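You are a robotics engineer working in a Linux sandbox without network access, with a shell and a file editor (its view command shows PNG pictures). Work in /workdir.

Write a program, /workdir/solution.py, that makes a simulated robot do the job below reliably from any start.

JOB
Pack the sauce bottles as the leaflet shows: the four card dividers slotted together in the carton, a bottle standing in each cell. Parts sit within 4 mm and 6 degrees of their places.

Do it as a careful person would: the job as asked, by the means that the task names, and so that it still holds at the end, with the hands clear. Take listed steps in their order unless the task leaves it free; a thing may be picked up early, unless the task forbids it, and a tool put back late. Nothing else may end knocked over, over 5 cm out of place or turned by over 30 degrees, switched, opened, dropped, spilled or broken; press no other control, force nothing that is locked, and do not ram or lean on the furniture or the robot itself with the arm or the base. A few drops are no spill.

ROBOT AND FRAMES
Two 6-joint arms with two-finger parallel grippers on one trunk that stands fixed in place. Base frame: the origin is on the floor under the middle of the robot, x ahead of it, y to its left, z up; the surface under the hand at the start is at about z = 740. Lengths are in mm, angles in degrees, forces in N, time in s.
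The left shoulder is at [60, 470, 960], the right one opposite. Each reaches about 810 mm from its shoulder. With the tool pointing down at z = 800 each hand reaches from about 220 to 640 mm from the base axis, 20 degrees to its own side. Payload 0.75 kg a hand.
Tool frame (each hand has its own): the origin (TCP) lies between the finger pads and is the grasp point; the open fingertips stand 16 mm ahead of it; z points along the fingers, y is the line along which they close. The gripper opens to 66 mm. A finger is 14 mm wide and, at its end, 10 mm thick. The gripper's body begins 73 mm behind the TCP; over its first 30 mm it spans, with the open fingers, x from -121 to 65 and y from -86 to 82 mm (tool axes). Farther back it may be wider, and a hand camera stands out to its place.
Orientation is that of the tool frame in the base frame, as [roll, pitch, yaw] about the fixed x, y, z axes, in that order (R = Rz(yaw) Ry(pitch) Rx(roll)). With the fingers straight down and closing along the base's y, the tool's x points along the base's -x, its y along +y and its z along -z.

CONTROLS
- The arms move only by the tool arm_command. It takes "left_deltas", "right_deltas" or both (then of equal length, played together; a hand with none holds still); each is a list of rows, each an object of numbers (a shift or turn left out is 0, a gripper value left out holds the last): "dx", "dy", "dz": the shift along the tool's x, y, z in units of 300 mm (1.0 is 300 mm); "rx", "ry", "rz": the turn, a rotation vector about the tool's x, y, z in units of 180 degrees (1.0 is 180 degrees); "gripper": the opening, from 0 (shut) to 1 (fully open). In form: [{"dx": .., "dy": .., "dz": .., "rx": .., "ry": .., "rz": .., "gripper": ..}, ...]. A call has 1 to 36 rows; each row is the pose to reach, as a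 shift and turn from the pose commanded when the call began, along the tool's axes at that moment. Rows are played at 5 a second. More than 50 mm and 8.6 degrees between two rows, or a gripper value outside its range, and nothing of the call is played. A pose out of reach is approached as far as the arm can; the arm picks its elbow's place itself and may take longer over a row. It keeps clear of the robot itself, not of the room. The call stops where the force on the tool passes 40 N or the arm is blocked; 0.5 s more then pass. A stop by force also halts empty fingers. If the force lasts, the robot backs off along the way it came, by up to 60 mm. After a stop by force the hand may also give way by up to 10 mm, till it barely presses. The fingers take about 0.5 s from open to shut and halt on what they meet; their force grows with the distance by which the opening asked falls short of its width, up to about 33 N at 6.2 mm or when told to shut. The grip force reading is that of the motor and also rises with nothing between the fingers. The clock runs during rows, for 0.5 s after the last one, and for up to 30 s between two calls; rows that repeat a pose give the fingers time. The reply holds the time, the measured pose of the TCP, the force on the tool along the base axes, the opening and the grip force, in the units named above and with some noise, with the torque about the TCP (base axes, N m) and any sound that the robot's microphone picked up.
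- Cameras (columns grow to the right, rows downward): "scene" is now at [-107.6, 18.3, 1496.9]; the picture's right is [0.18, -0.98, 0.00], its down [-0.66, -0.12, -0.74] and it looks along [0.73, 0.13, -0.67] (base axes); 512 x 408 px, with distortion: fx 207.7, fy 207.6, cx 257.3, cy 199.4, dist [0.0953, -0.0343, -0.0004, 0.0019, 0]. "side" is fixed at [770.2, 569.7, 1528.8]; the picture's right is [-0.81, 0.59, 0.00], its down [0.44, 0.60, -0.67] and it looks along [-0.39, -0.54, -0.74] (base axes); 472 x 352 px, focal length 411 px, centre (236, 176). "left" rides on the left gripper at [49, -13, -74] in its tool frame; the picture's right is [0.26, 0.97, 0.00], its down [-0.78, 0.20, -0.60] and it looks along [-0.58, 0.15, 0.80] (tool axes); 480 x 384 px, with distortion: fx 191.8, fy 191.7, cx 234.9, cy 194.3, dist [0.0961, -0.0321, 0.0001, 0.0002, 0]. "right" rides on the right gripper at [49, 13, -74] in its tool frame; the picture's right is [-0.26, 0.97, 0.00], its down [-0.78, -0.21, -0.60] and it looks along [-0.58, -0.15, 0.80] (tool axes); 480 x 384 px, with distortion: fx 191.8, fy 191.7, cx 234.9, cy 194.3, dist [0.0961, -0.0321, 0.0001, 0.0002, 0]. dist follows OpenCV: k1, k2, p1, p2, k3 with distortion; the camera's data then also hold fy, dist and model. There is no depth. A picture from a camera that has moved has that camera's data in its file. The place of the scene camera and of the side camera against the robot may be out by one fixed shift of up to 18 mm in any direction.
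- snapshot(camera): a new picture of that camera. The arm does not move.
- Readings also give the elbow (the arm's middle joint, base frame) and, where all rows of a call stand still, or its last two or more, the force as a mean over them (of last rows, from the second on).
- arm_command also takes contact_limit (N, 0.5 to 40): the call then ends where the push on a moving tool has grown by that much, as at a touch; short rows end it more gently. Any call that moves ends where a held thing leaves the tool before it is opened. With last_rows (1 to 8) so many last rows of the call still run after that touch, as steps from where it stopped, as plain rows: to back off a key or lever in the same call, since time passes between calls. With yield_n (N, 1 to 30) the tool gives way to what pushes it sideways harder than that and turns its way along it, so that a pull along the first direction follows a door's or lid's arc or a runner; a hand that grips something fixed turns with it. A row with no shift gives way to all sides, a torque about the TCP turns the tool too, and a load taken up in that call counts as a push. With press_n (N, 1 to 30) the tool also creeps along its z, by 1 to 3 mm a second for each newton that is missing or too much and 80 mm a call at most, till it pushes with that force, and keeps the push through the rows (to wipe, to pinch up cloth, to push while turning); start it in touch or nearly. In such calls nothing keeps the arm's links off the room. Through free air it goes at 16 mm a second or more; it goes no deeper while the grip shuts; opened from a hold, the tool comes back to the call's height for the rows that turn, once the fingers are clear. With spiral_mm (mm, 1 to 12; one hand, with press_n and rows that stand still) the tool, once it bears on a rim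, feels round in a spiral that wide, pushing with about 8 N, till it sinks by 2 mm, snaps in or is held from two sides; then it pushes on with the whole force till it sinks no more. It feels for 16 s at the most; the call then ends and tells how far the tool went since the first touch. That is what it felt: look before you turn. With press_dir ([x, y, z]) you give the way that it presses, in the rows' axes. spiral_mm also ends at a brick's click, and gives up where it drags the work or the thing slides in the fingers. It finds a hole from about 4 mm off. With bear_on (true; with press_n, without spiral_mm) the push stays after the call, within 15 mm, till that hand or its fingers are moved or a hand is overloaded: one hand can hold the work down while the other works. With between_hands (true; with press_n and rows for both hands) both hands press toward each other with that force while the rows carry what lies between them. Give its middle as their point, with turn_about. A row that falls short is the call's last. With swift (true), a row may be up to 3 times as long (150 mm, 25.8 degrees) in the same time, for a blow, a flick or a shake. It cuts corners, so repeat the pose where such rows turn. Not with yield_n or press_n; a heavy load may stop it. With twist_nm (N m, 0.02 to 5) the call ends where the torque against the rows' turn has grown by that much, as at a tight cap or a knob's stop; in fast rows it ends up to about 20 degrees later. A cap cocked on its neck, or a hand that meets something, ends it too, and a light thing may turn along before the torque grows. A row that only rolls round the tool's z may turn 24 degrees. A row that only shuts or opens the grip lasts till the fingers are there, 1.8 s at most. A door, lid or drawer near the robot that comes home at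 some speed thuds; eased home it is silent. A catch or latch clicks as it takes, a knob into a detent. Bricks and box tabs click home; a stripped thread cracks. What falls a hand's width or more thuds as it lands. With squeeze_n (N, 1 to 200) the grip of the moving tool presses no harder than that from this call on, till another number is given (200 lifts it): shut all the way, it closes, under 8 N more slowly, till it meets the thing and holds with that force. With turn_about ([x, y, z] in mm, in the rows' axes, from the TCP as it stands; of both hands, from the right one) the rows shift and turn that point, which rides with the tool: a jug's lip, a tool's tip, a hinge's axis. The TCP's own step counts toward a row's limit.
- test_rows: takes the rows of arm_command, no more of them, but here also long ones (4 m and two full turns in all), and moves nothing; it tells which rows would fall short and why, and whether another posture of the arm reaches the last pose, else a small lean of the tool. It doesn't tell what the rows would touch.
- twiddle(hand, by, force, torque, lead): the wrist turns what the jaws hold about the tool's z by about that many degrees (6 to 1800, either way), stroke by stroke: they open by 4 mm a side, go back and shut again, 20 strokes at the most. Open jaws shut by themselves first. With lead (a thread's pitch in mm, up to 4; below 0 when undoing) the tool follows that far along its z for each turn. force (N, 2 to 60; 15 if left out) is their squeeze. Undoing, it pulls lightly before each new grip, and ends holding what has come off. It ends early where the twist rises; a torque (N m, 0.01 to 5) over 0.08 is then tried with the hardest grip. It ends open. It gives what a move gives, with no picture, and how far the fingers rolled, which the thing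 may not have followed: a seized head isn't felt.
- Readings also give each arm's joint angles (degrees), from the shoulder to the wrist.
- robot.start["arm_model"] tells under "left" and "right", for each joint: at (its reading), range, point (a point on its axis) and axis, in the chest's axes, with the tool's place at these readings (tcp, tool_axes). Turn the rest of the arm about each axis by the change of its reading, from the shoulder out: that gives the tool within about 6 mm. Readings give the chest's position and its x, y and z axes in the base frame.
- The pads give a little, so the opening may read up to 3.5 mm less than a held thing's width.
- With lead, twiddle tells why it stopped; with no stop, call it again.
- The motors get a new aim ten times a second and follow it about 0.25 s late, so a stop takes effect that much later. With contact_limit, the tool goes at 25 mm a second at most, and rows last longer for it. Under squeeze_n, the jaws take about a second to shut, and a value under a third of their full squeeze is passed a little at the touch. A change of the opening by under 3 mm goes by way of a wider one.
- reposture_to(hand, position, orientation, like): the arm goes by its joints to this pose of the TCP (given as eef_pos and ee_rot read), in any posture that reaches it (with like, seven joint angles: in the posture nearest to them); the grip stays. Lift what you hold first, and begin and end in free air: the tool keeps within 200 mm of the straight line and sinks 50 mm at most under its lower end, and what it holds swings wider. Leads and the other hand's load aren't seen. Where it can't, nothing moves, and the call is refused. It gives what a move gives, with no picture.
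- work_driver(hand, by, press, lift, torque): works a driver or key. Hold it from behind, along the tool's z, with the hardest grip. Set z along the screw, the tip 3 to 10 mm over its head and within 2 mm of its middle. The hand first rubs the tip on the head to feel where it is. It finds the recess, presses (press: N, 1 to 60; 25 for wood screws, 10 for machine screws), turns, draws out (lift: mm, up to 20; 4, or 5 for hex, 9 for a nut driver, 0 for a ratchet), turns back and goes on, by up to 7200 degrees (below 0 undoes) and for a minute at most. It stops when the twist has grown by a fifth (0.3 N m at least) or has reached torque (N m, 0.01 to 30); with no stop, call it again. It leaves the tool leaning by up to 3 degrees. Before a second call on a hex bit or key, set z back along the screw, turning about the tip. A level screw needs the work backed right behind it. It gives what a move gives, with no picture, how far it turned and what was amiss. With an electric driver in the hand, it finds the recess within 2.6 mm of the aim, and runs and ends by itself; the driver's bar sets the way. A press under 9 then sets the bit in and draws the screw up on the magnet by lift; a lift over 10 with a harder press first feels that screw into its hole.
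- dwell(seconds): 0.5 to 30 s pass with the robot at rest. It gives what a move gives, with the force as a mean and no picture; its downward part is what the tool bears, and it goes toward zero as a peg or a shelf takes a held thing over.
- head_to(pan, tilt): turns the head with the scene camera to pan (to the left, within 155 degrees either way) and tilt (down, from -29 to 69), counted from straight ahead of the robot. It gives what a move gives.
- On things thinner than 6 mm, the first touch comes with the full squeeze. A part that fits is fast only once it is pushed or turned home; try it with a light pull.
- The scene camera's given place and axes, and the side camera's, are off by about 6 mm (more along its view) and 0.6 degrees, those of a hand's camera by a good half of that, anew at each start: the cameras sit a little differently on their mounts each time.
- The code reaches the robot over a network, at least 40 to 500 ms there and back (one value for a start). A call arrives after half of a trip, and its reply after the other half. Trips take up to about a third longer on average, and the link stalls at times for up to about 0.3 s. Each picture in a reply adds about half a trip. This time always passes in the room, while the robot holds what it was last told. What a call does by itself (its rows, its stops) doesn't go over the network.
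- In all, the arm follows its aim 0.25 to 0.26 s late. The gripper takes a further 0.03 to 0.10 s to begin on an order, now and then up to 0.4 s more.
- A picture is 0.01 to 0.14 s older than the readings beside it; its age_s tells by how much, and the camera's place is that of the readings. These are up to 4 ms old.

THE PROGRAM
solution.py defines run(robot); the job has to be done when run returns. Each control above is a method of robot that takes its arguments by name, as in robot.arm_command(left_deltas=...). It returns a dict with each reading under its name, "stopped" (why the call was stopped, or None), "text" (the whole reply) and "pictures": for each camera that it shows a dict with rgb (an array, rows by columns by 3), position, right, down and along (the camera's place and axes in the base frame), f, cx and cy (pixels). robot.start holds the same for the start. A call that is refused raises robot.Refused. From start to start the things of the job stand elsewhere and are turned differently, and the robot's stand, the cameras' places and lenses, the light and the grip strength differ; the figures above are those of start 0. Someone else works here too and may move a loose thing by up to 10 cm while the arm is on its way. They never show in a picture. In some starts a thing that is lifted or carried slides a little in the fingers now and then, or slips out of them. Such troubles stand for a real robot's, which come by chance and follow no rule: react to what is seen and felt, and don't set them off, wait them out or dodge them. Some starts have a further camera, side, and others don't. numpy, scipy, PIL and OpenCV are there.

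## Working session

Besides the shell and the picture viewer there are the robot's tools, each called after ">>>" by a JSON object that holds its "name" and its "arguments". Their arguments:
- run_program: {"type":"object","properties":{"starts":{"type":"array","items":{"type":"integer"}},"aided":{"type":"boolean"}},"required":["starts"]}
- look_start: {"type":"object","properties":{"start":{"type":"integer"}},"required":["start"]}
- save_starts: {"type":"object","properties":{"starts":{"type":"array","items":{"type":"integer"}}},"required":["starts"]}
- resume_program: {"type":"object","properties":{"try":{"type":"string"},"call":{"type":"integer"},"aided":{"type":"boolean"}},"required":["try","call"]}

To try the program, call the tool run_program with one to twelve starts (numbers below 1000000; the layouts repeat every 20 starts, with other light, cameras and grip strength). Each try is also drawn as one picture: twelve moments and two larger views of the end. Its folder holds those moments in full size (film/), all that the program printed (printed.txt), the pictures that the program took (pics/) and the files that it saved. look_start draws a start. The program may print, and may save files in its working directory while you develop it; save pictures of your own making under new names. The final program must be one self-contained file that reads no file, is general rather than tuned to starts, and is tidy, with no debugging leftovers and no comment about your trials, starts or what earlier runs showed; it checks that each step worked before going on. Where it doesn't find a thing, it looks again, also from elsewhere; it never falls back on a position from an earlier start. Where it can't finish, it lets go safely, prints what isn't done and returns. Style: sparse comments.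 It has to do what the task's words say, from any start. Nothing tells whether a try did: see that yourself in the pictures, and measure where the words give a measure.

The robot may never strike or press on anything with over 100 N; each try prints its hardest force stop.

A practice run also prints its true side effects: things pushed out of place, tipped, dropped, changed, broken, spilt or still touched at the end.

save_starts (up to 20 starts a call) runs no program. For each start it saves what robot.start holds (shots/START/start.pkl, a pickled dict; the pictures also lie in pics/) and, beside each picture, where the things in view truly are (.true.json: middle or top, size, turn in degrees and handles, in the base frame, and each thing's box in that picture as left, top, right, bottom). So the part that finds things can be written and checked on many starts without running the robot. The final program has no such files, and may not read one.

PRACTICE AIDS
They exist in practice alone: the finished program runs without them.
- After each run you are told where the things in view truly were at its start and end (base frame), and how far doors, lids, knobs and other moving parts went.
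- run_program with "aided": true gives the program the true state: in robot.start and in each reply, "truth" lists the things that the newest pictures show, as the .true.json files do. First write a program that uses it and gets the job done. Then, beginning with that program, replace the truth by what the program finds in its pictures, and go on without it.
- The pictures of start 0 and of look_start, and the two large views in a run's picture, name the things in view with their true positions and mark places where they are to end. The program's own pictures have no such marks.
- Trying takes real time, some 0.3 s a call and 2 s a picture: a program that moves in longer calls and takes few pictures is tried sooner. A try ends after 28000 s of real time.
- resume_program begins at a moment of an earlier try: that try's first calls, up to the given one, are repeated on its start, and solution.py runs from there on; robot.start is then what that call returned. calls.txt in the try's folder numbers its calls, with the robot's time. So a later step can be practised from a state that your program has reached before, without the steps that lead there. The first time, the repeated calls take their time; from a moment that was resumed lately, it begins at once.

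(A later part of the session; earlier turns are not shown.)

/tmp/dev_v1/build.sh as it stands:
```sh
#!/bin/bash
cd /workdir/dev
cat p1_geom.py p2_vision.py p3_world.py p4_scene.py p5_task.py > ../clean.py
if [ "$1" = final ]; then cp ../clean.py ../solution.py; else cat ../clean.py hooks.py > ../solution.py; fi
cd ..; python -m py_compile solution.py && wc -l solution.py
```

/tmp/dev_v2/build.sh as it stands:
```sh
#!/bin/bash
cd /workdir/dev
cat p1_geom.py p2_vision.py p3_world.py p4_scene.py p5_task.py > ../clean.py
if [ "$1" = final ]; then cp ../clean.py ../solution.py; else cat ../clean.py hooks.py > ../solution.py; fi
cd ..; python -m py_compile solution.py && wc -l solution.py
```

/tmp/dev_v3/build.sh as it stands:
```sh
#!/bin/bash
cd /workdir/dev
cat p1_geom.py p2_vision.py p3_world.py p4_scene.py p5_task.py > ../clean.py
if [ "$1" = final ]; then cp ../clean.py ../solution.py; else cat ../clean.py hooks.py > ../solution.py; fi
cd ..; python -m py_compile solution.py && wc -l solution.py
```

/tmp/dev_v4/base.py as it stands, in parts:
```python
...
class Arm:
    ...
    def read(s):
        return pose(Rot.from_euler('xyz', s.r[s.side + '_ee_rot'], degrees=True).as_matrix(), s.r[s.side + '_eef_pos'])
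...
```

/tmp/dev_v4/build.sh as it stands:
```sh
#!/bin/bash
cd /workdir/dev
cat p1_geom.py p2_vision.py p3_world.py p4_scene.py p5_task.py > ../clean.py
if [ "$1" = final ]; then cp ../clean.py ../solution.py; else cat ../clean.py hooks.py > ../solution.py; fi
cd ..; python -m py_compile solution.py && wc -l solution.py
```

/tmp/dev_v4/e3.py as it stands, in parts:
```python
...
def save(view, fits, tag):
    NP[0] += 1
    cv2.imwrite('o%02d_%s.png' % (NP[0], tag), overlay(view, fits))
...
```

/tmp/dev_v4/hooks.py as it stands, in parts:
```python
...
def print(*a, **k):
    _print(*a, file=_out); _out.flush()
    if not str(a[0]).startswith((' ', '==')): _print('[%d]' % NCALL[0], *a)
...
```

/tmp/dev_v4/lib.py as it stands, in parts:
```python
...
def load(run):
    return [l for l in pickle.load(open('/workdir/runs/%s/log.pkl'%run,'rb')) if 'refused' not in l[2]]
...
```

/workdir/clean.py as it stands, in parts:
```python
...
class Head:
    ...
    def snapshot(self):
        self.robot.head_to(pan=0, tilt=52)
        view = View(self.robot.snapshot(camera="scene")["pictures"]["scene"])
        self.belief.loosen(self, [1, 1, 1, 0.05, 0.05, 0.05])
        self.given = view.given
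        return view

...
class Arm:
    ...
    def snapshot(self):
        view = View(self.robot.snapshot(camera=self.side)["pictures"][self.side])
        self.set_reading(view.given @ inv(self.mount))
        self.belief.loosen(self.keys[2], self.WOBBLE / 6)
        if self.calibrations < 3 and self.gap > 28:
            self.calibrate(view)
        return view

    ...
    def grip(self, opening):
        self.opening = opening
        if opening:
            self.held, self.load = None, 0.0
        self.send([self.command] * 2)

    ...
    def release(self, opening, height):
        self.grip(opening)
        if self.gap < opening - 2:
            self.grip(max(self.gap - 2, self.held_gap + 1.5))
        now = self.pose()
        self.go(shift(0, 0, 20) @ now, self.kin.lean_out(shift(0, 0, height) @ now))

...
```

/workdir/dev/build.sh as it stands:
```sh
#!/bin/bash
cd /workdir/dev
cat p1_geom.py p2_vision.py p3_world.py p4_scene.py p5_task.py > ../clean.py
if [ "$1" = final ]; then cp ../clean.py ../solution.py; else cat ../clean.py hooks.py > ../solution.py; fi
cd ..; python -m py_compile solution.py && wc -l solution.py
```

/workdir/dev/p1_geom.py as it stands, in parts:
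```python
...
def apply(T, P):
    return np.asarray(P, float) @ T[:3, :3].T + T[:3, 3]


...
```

```bash
cd /workdir && grep -n "release(" solution.py; sed -n 1396,1449p solution.py; cat dev/fb.sh; sed -n 1,60p dev/faults.py
```

```text
848:    def release(self, opening, height):
1260:        arm.release(12, 60)
1370:        arm.release(16, 60)
1429:        arm.release(34, 50)
1490:        arm.release(27, 55)
    def free_spots(self):
        """Clear places on the part of the table where the things stood, the roomiest first."""
        spots = np.array([(x, y, TABLE) for x in range(260, 560, 12) for y in range(-380, 250, 12)], float)
        spots = spots[Delaunay(self.ground).find_simplex(spots[:, :2]) >= 0]
        room = np.min([thing.distance(spots + (0, 0, 20)) for thing in self.scene.things() if not thing.holder], 0)
        return [spots[i] for i in np.argsort(-np.minimum(room, 70), kind="stable") if room[i] > BOTTLE_R + 18]

    def set_down(self, arm, spot):
        scene, thing = self.scene, arm.held
        self.use(arm)
        turn = self.stance(arm, spot, inv(thing.local()), 50, 34, thing)

        def at(height):
            return shift(0, 0, height) @ facing(arm, spot, turn) @ inv(thing.local())

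        arm.travel(at(125))
        view = scene.view(arm)
        scene.find_bottles(view)
        scene.track(view, self.carton)
        scene.track(view, thing, 0.4)
        if min(other.distance(np.array([spot + (0, 0, 20)]))[0] for other in scene.things() if other is not thing) < BOTTLE_R + 8:
            raise Trouble("the place for the %s is taken" % thing.name)
        feet = apply(thing.local(), [(0, 0, 0)])
        if not all(self.lower(arm, at(height), feet) for height in (100, 70, 30, 12)):
            raise Trouble("the %s has come down on something" % thing.name)
        arm.check_hold()
        for height in (3, -1, -4, -7):
            arm.go(at(height), speed=20, free=False)
            above = arm.miss(at(height), feet)[1]
            if above > 3.5:
                arm.go(at(height + above - 1), speed=20, free=False)
                break
        thing.place(standing(spot), [4, 4, 0.3, 0.1, 0.1, 0])
        arm.release(34, 50)
        scene.look(arm, thing)
        self.surveyed = False

    def set_aside(self, arm):
        spot = next((p for p in self.free_spots() if spans(arm, facing(arm, p) @ inv(arm.held.local()), 100)), None)
        if spot is None:
            raise Failure("there is no room to put the %s down" % arm.held.name)
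        self.set_down(arm, spot)

    def move_bottle(self, bottle, suits):
        """Stands a bottle at a free spot that suits."""
        grips = [(arm, lean) for lean in BOTTLE_LEANS + (41,) for arm in self.free_arms()
                 if bottle_leans(arm, bottle.at, 30, [lean])]
        for spot in filter(suits, self.free_spots()):
            for arm, lean in grips:
                if bottle_leans(arm, spot, 100, [lean]):
                    self.take_bottle(arm, bottle, lean)
                    return self.set_down(arm, spot)
        raise Failure("a bottle is out of reach")

#!/bin/bash
# fb.sh 'PLAN dict' : dev build with fault injection
cd /workdir; dev/build.sh >/dev/null; cat dev/faults.py >> solution.py
python -c "import json;print('HANDS =',{int(k):v for k,v in json.load(open('dev/hands.json')).items()})" >> solution.py
echo "PLAN = $1" >> solution.py; python -m py_compile solution.py && echo ok


# ---- fault injection (development only) ----
import collections
COUNT = collections.Counter()
def due(tag):
    COUNT[tag] += 1
    return FAULTS.get((tag, COUNT[tag]))
def nudge(thing, d):
    print('FAULT belief of', thing.name, 'moved', d)
    p = thing.at
    thing.base = shift(*p) @ shift(d[0], d[1], 0) @ pose(rz(d[2])) @ shift(*-p) @ thing.base
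def drop(arm, h):
    print('FAULT drop', arm.held.name, h)
    if h: arm.go(shift(0, 0, h) @ arm.pose(), speed=45)
    arm.opening = arm.held_gap + 5; arm.send([arm.command] * 2)
    arm.go(shift(0, 0, 20) @ arm.pose(), speed=45)
    arm.opening = 0; arm.send([arm.command] * 3)
@hook(Packer, 'take_bottle')
def _(old, s, arm, bottle, lean):
    d = due('bottle')
    if d: nudge(bottle, d)
    return old(s, arm, bottle, lean)
@hook(Packer, 'take_card')
def _(old, s):
    d = due('rack')
    if d: nudge(s.rack, d)
    return old(s)
@hook(Packer, 'insert')
def _(old, s, arm, *a):
    d = due('carton')
    if d: nudge(s.carton, d)
    return old(s, arm, *a)
@hook(Packer, 'lower')
def _(old, s, arm, T, *a):
    d = due('lower')
    if d:
        nudge(s.carton, d); T = shift(d[0], d[1], 0) @ T
    d = due('lowdrop')
    if d is not None: drop(arm, 0)
    return old(s, arm, T, *a)
@hook(Arm, 'lift')
def _(old, s):
    d = due('lift ' + s.held.name)
    if d: drop(s, d); s.check_hold()
    return old(s)
_run2 = run
def run(robot):
    global FAULTS
    key = min(PLAN, key=lambda k: norm(np.subtract(robot.start['left_eef_pos'], HANDS[k])))
    FAULTS = PLAN[key]
    _run2(robot)
```

```bash
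cd /workdir && python - <<'EOF'
import json
L=json.load(open('dev/layouts.json'))
print(type(L), list(L)[:3] if isinstance(L,dict) else len(L))
e=L['3'] if isinstance(L,dict) else L[3]
print(str(e)[:600])
EOF
grep -n "def release" -A7 dev/p3_world.py; ls shots | tr '\n' ' ' | cut -c1-300
```

```text
<class 'dict'> ['0', '1', '2']
{'box': [443.0, 36.0, 7.0], 'rack': [504.0, 256.0, -102.0], 'bots': [[292.0, -114.0], [473.0, -104.0], [282.0, -36.0], [317.0, 164.0], [307.0, 98.0], [486.0, -194.0], [356.0, -248.0], [513.0, -269.0], [389.0, -117.0]]}
306:    def release(self, opening, height):
307-        self.grip(opening)
308-        if self.gap < opening - 2:
309-            self.grip(max(self.gap - 2, self.held_gap + 1.5))
310-        now = self.pose()
311-        self.go(shift(0, 0, 20) @ now, self.kin.lean_out(shift(0, 0, height) @ now))
312-
313-    def lift(self):
0 1 10 100 101 102 103 104 105 106 107 108 109 11 110 111 112 113 114 115 116 117 118 119 12 120 121 124 125 13 130 135 136 137 14 140 141 144 145 15 150 155 157 16 160 161 164 165 17 170 175 177 18 180 181 184 185 19 190 195 197 2 200 201 204 205 210 215 217 220 221 224 225 230 235 237 240 241 244 
```

```bash
cd /workdir && python - <<'EOF'
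import json,numpy as np
L=json.load(open('dev/layouts.json'))
end={30003:(421,41,98),31006:(415,14,-79),32007:(461,47,-90),33008:(476,11,90),34009:(414,98,-92),35011:(408,-22,-101),36015:(408,51,-97),37017:(428,2,-95),38019:(374,-32,-95),39010:(378,42,88)}
for s,e in end.items():
    b=L[str(s%20)]['box']; print(s,b,e,'moved %.0f mm, %.0f deg'%(np.hypot(e[0]-b[0],e[1]-b[1]),(e[2]-b[2]+45)%90-45))
print({k:v['box'] for k,v in L.items()})
EOF
cat > solution.py <<'EOF'
import numpy as np
from scipy.spatial.transform import Rotation
def show(tag, r):
    print(tag, r["left_eef_pos"], r["left_force"], r["left_finger_gap"], r.get("stopped"))
def truth(robot):
    r = robot.snapshot(camera="left")
    for t in r.get("truth", []):
        if t["name"] == "bottle carton" or (t["name"] == "sauce bottle" and abs(t["centre"][0] - 438) < 20 and t["centre"][1] > 50):
            print("   ", t["name"], t["centre"], t["yaw"], t["tilt"])
def run(robot):
    r = robot.start
    show("start", r)
    g = 23.1 / 66
    r = robot.arm_command(left_deltas=[{"gripper": g}] * 2); show("narrow", r); truth(robot)
    up = Rotation.from_euler("xyz", r["left_ee_rot"], degrees=True).inv().apply([0, 0, 1.0])
    rows = [dict(zip(("dx", "dy", "dz"), (up * h / 300).tolist()), gripper=g) for h in (12, 22, 34, 46, 58, 62)]
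    r = robot.arm_command(left_deltas=rows); show("up", r); truth(robot)
EOF
```

```text
30003 [443.0, 36.0, 7.0] (421, 41, 98) moved 23 mm, 1 deg
31006 [417.0, 15.0, 11.0] (415, 14, -79) moved 2 mm, 0 deg
32007 [461.0, 49.0, 0.0] (461, 47, -90) moved 2 mm, 0 deg
33008 [477.0, 13.0, -1.0] (476, 11, 90) moved 2 mm, 1 deg
34009 [412.0, 97.0, -2.0] (414, 98, -92) moved 2 mm, 0 deg
35011 [504.0, -94.0, 0.0] (408, -22, -101) moved 120 mm, -11 deg
36015 [402.0, 59.0, -7] (408, 51, -97) moved 10 mm, 0 deg
37017 [418.0, -13.0, -5] (428, 2, -95) moved 18 mm, 0 deg
38019 [436.0, -56.0, 7.0] (374, -32, -95) moved 66 mm, -12 deg
39010 [377.0, 46.0, -1] (378, 42, 88) moved 4 mm, -1 deg
{'0': [471.0, 113.0, 13], '1': [461.0, 78.0, 1], '2': [524.0, 9.0, -2.0], '3': [443.0, 36.0, 7.0], '4': [371.0, -38.0, 6], '5': [440.0, 128.0, 7], '6': [417.0, 15.0, 11.0], '7': [461.0, 49.0, 0.0], '8': [477.0, 13.0, -1.0], '9': [412.0, 97.0, -2.0], '10': [377.0, 46.0, -1], '11': [504.0, -94.0, 0.0], '12': [364.0, 95.0, 1.0], '13': [454.0, -33.0, 0], '14': [422.0, 57.0, 0], '15': [402.0, 59.0, -7], '16': [433.0, 84.0, -4.0], '17': [418.0, -13.0, -5], '18': [463.0, -8.0, -13.0], '19': [436.0, -56.0, 7.0]}
```

>>> {"name": "resume_program", "arguments": {"try": "030_start30003", "call": 198, "aided": true}}

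```text
start 30003: the program ran to its end; ended at 277 s after 4 calls; force stops 0; side effects: none; picture: runs/032_start30003/film.png
truly, at the start (base frame, mm): bottle carton middle [443.0, 36.0, 792.0], turned 97.0 degrees; card divider middle [438.0, 271.0, 786.0], turned -102.0 degrees; card divider middle [482.0, 261.0, 786.0], turned -102.0 degrees; card divider middle [526.0, 252.0, 786.0], turned -102.0 degrees; card divider middle [570.0, 242.0, 786.0], turned -102.0 degrees; sauce bottle middle [292.0, -114.0, 788.0], turned 79.0 degrees; sauce bottle middle [473.0, -104.0, 788.0], turned -7.0 degrees; sauce bottle middle [282.0, -36.0, 788.0], turned -19.0 degrees; sauce bottle middle [317.0, 164.0, 788.0], turned -103.0 degrees; sauce bottle middle [307.0, 98.0, 788.0], turned -174.0 degrees; sauce bottle middle [486.0, -194.0, 788.0], turned -57.0 degrees; sauce bottle middle [356.0, -248.0, 788.0], turned 16.0 degrees; sauce bottle middle [513.0, -269.0, 788.0], turned 124.0 degrees; sauce bottle middle [389.0, -117.0, 788.0], turned 87.0 degrees; divider holder middle [504.0, 256.0, 755.0], turned -102.0 degrees; barrel plug middle [484.0, 421.0, 746.0], turned -90.0 degrees
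truly, at the end (base frame, mm): bottle carton middle [441.0, 35.0, 792.0], turned 96.0 degrees; card divider middle [463.0, 38.0, 784.0], turned -84.0 degrees; card divider middle [418.0, 34.0, 784.0], turned -84.0 degrees; card divider middle [438.0, 59.0, 784.0], turned 6.0 degrees; card divider middle [443.0, 13.0, 784.0], turned 6.0 degrees; sauce bottle middle [437.0, 82.0, 792.0], turned 64.0 degrees; sauce bottle middle [473.0, -104.0, 788.0], turned -7.0 degrees; sauce bottle middle [282.0, -36.0, 788.0], turned -19.0 degrees; sauce bottle middle [480.0, 86.0, 792.0], turned -115.0 degrees; sauce bottle middle [488.0, 41.0, 792.0], turned -163.0 degrees; sauce bottle middle [486.0, -194.0, 788.0], turned -57.0 degrees; sauce bottle middle [491.0, -4.0, 792.0], turned 27.0 degrees; sauce bottle middle [513.0, -269.0, 788.0], turned 124.0 degrees; sauce bottle middle [389.0, -117.0, 788.0], turned 87.0 degrees; divider holder middle [501.0, 257.0, 755.0], turned -102.0 degrees; leaflet middle [738.0, 117.0, 873.0], turned -86.0 degrees
start [438.5, 78.9, 841.1] [-2.6, 2.4, 4.9] 25.1 None
narrow [438.6, 79.1, 839.5] [0.7, -0.6, 2.9] 22.7 None
    bottle carton [442.0, 34.0, 792.0] 96.0 0
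    sauce bottle [438.0, 80.0, 792.0] 61.0 0
up [435.5, 84.7, 882.5] [-0.8, 0.8, -4.1] 22.7 None
    bottle carton [441.0, 35.0, 792.0] 96.0 0
    sauce bottle [437.0, 82.0, 792.0] 64.0 0
```

```bash
cd /workdir && python - <<'EOF'
p='dev/p3_world.py'
s=open(p).read()
old='''    def release(self, opening, height):
        self.grip(opening)
        if self.gap < opening - 2:
'''
new='''    def release(self, opening, height):
        """Lets go and rises. Fingers that have spread against a cell's walls give way first, or they would lift it."""
        self.grip(opening)
        if self.gap < opening - 0.8:
'''
assert old in s
open(p,'w').write(s.replace(old,new))
EOF
dev/build.sh; diff clean.py /tmp/final_v1.py
```

```text
1683 solution.py
849d848
<         """Lets go and rises. Fingers that have spread against a cell's walls give way first, or they would lift it."""
851c850
<         if self.gap < opening - 0.8:
---
>         if self.gap < opening - 2:
```

>>> {"name": "run_program", "arguments": {"starts": [36015,37017,30003], "aided": true}}

```text
start 36015: the program ran to its end; ended at 482 s after 342 calls; force stops 0; side effects: none; picture: runs/033_start36015/film.png
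truly, at the start (base frame, mm): 
truly, at the end (base frame, mm): bottle carton middle [408.0, 49.0, 792.0], turned -98.0 degrees; card divider middle [431.0, 45.0, 784.0], turned -98.0 degrees; card divider middle [386.0, 51.0, 784.0], turned -98.0 degrees; card divider middle [412.0, 71.0, 784.0], turned -8.0 degrees; card divider middle [405.0, 25.0, 784.0], turned -8.0 degrees; sauce bottle middle [458.0, 90.0, 792.0], turned -155.0 degrees; sauce bottle middle [414.0, 94.0, 792.0], turned 19.0 degrees; sauce bottle middle [455.0, 43.0, 792.0], turned -175.0 degrees; sauce bottle middle [358.0, 9.0, 792.0], turned 156.0 degrees; sauce bottle middle [447.0, -3.0, 792.0], turned -69.0 degrees; sauce bottle middle [361.0, 56.0, 792.0], turned 115.0 degrees; sauce bottle middle [369.0, 98.0, 792.0], turned -148.0 degrees; sauce bottle middle [403.0, 1.0, 792.0], turned 108.0 degrees; sauce bottle middle [407.0, 47.0, 792.0], turned -79.0 degrees; lock lead middle [368.0, 444.0, 743.0]; lock lead middle [368.0, 540.0, 743.0]
[341] Done: four dividers and nine bottles are in the carton.

start 37017: the program ran to its end; ended at 498 s after 321 calls; force stops 0; side effects: none; picture: runs/033_start37017/film.png
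truly, at the start (base frame, mm): 
truly, at the end (base frame, mm): bottle carton middle [428.0, 4.0, 792.0], turned -95.0 degrees; card divider middle [451.0, 2.0, 784.0], turned -95.0 degrees; card divider middle [405.0, 7.0, 784.0], turned -95.0 degrees; card divider middle [430.0, 27.0, 784.0], turned -5.0 degrees; card divider middle [426.0, -19.0, 784.0], turned -5.0 degrees; sauce bottle middle [383.0, 7.0, 792.0], turned 171.0 degrees; sauce bottle middle [387.0, 53.0, 792.0], turned -65.0 degrees; sauce bottle middle [429.0, 3.0, 792.0], turned 71.0 degrees; sauce bottle middle [424.0, -42.0, 792.0], turned -139.0 degrees; sauce bottle middle [431.0, 48.0, 792.0], turned -89.0 degrees; sauce bottle middle [380.0, -39.0, 792.0], turned -119.0 degrees; sauce bottle middle [469.0, -45.0, 792.0], turned -91.0 degrees; sauce bottle middle [479.0, 45.0, 792.0], turned -115.0 degrees; sauce bottle middle [473.0, -1.0, 792.0], turned -175.0 degrees; lock lead middle [368.0, 444.0, 743.0]; lock lead middle [368.0, 540.0, 743.0]
[320] Done: four dividers and nine bottles are in the carton.

start 30003: the program ran to its end; ended at 463 s after 324 calls; force stops 0; side effects: none; picture: runs/033_start30003/film.png
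truly, at the start (base frame, mm): bottle carton middle [443.0, 36.0, 792.0], turned 97.0 degrees; card divider middle [438.0, 271.0, 786.0], turned -102.0 degrees; card divider middle [482.0, 261.0, 786.0], turned -102.0 degrees; card divider middle [526.0, 252.0, 786.0], turned -102.0 degrees; card divider middle [570.0, 242.0, 786.0], turned -102.0 degrees; sauce bottle middle [292.0, -114.0, 788.0], turned 79.0 degrees; sauce bottle middle [473.0, -104.0, 788.0], turned -7.0 degrees; sauce bottle middle [282.0, -36.0, 788.0], turned -19.0 degrees; sauce bottle middle [317.0, 164.0, 788.0], turned -103.0 degrees; sauce bottle middle [307.0, 98.0, 788.0], turned -174.0 degrees; sauce bottle middle [486.0, -194.0, 788.0], turned -57.0 degrees; sauce bottle middle [356.0, -248.0, 788.0], turned 16.0 degrees; sauce bottle middle [513.0, -269.0, 788.0], turned 124.0 degrees; sauce bottle middle [389.0, -117.0, 788.0], turned 87.0 degrees; divider holder middle [504.0, 256.0, 755.0], turned -102.0 degrees; barrel plug middle [484.0, 421.0, 746.0], turned -90.0 degrees
truly, at the end (base frame, mm): bottle carton middle [444.0, 36.0, 792.0], turned 97.0 degrees; card divider middle [467.0, 39.0, 784.0], turned -83.0 degrees; card divider middle [421.0, 33.0, 784.0], turned -83.0 degrees; card divider middle [441.0, 58.0, 784.0], turned 7.0 degrees; card divider middle [446.0, 13.0, 784.0], turned 7.0 degrees; sauce bottle middle [490.0, 42.0, 792.0], turned 107.0 degrees; sauce bottle middle [405.0, -14.0, 792.0], turned 65.0 degrees; sauce bottle middle [495.0, -3.0, 792.0], turned -34.0 degrees; sauce bottle middle [439.0, 82.0, 792.0], turned -119.0 degrees; sauce bottle middle [483.0, 86.0, 792.0], turned -179.0 degrees; sauce bottle middle [393.0, 76.0, 792.0],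 turned -27.0 degrees; sauce bottle middle [442.0, 35.0, 792.0], turned 32.0 degrees; sauce bottle middle [399.0, 31.0, 792.0], turned 116.0 degrees; sauce bottle middle [449.0, -9.0, 792.0], turned 110.0 degrees; lock lead middle [368.0, 444.0, 743.0]; lock lead middle [368.0, 540.0, 743.0]
[323] Done: four dividers and nine bottles are in the carton.
```

```bash
cd /workdir && for s in 36015 37017; do echo "#### $s"; grep -E "^==|carton +\[" runs/033_start$s/dev.txt | awk '/^==/{printf "\n%s %s %s: ", $2,$3,$NF; next} {match($0,/\[[^]]*\]/); printf "%s ", substr($0,RSTART,RLENGTH)}' | cut -c1-200 | head -40; echo; done; grep -h " grip 27 gap" runs/033*/dev.txt | awk '{print $NF}' | sort -n | uniq -c | tr '\n' ' '
```

```text
#### 36015

survey [] t=0: [485. 295. 740.] [405.  65. 740.] [405.  65. 740.] [413.  61. 740.] 
take_card [] t=11: 
put_card [] t=22: [413.  60. 740.] [417.  57. 740.] [413.  52. 740.] [413.  52. 740.] 
check_card [] t=46: [413.  52. 740.] 
take_card [] t=47: 
put_card [] t=60: [413.  52. 740.] [414.  52. 740.] [414.  52. 740.] [414.  52. 740.] 
check_card [] t=77: [414.  52. 740.] 
take_card [] t=77: 
put_card [] t=90: [415.  53. 740.] [415.  53. 740.] [415.  53. 740.] [415.  53. 740.] 
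check_card [] t=108: [415.  53. 740.] 
take_card [] t=108: 
put_card [] t=120: [416.  53. 740.] [416.  53. 740.] [416.  54. 740.] [416.  54. 740.] 
check_card [] t=141: [416.  54. 740.] 
take_bottle ['left', t=141: 
put_bottle ['left'] t=155: [416.  54. 740.] [416.  54. 740.] [416.  54. 740.] 
take_bottle ['right', t=170: 
put_bottle ['right'] t=186: [414.  53. 740.] [413.  52. 740.] [413.  52. 740.] 
take_bottle ['right', t=206: 
put_bottle ['right'] t=219: [413.  52. 740.] [412.  51. 740.] [412.  51. 740.] 
take_bottle ['left', t=236: 
put_bottle ['left'] t=254: [411.  51. 740.] [412.  51. 740.] [412.  51. 740.] 
take_bottle ['right', t=270: 
put_bottle ['right'] t=288: [412.  50. 740.] [413.  50. 740.] [413.  49. 740.] 
take_bottle ['right', t=307: 
put_bottle ['right'] t=320: [412.  49. 740.] [412.  49. 740.] [412.  49. 740.] 
take_bottle ['right', t=335: 
put_bottle ['right'] t=348: [412.  49. 740.] [412.  49. 740.] [412.  49. 740.] 
take_bottle ['right', t=368: 
put_bottle ['right'] t=380: [412.  49. 740.] [412.  49. 740.] [412.  49. 740.] 
take_bottle ['right', t=398: 
put_bottle ['right'] t=413: [412.  48. 740.] [412.  48. 740.] [412.  48. 740.] 
inspect [] t=430: [412.  49. 740.] 
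reseat [array([368., t=434: 
take_bottle ['left', t=434: 
put_bottle ['left'] t=452: [411.  48. 740.] [411.  48. 740.] [411.  48. 740.] 
inspect [] t=467: [412.  48. 740.] 

#### 37017

survey [] t=0: [460. 255. 740.] [440.  25. 740.] [440.  25. 740.] [447.  17. 740.] 
take_card [] t=12: 
put_card [] t=26: [449.  15. 740.] [452.  14. 740.] [439.   5. 740.] [439.   5. 740.] 
check_card [] t=51: [438.   5. 740.] 
take_card [] t=52: 
put_card [] t=66: [438.   4. 740.] [439.   4. 740.] [439.   4. 740.] [439.   4. 740.] 
check_card [] t=88: [439.   3. 740.] 
take_card [] t=88: 
put_card [] t=102: [439.   3. 740.] [439.   3. 740.] [439.   3. 740.] [439.   3. 740.] 
check_card [] t=125: [439.   3. 740.] 
take_card [] t=125: 
put_card [] t=139: [438.   3. 740.] [438.   3. 740.] [438.   3. 740.] [438.   3. 740.] 
check_card [] t=164: [438.   3. 740.] 
take_bottle ['left', t=164: 
put_bottle ['left'] t=185: [437.   4. 740.] [436.   4. 740.] [436.   4. 740.] 
take_bottle ['right', t=208: 
put_bottle ['right'] t=230: [434.   2. 740.] [434.   2. 740.] [434.   2. 740.] 
take_bottle ['right', t=250: 
put_bottle ['right'] t=263: [434.   2. 740.] [434.   2. 740.] [433.   2. 740.] 
take_bottle ['right', t=285: 
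put_bottle ['right'] t=299: [433.   2. 740.] [433.   2. 740.] [433.   2. 740.] 
take_bottle ['right', t=319: 
put_bottle ['right'] t=333: [433.   2. 740.] [433.   2. 740.] [433.   2. 740.] 
take_bottle ['right', t=354: 
put_bottle ['right'] t=368: [434.   2. 740.] [433.   2. 740.] [433.   2. 740.] 
take_bottle ['right', t=385: 
put_bottle ['right'] t=399: [433.   2. 740.] [433.   2. 740.] [433.   2. 740.] 
take_bottle ['right', t=419: 
put_bottle ['right'] t=433: [434.   2. 740.] [434.   2. 740.] [434.   2. 740.] 
take_bottle ['right', t=452: 
put_bottle ['right'] t=467: [433.   2. 740.] [433.   2. 740.] [433.   2. 740.] 
inspect [] t=487: [434.   3. 740.] 

      3 26.5       7 26.6       7 26.7       6 26.8       4 26.9       1 27.0 
```

```bash
cd /workdir && python - <<'EOF'
import glob
from PIL import Image, ImageDraw
im=Image.new('RGB',(1440,1040))
for r,s in enumerate((36015,37017)):
    d='runs/030_start%d/'%s
    a=sorted(glob.glob(d+'pics/*scene.png'))[1]; b=sorted(glob.glob(d+'film/*.png'))[-1]
    print(a,b,Image.open(a).size,Image.open(b).size)
    for c,f in enumerate((a,b)):
        p=Image.open(f).convert('RGB').resize((512,408)).crop((180,130,360,260)).resize((720,520),Image.LANCZOS)
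        dr=ImageDraw.Draw(p)
        for x in range(0,720,60): dr.line([(x,0),(x,520)],fill=(0,160,255))
        for y in range(0,520,60): dr.line([(0,y),(720,y)],fill=(0,160,255))
        im.paste(p,(720*c,520*r))
im.save('/tmp/m_shift.png')
EOF
dev/build.sh final; grep -c "development" solution.py; grep -n "#" solution.py
```

```text
runs/030_start36015/pics/004_scene.png runs/030_start36015/film/11_442s.png (512, 408) (640, 400)
runs/030_start37017/pics/004_scene.png runs/030_start37017/film/11_504s.png (512, 408) (640, 400)
1605 solution.py
0
172:# Colour steps across an edge, as weights on log RGB, and which of them parts two materials.
896:# The dividers' places in the rack, and the dividers' and bottles' places in the carton in the leaflet's order.
1188:    # Dividers
1286:    # The carton's site
1375:    # Bottles
1502:    # The whole job
```

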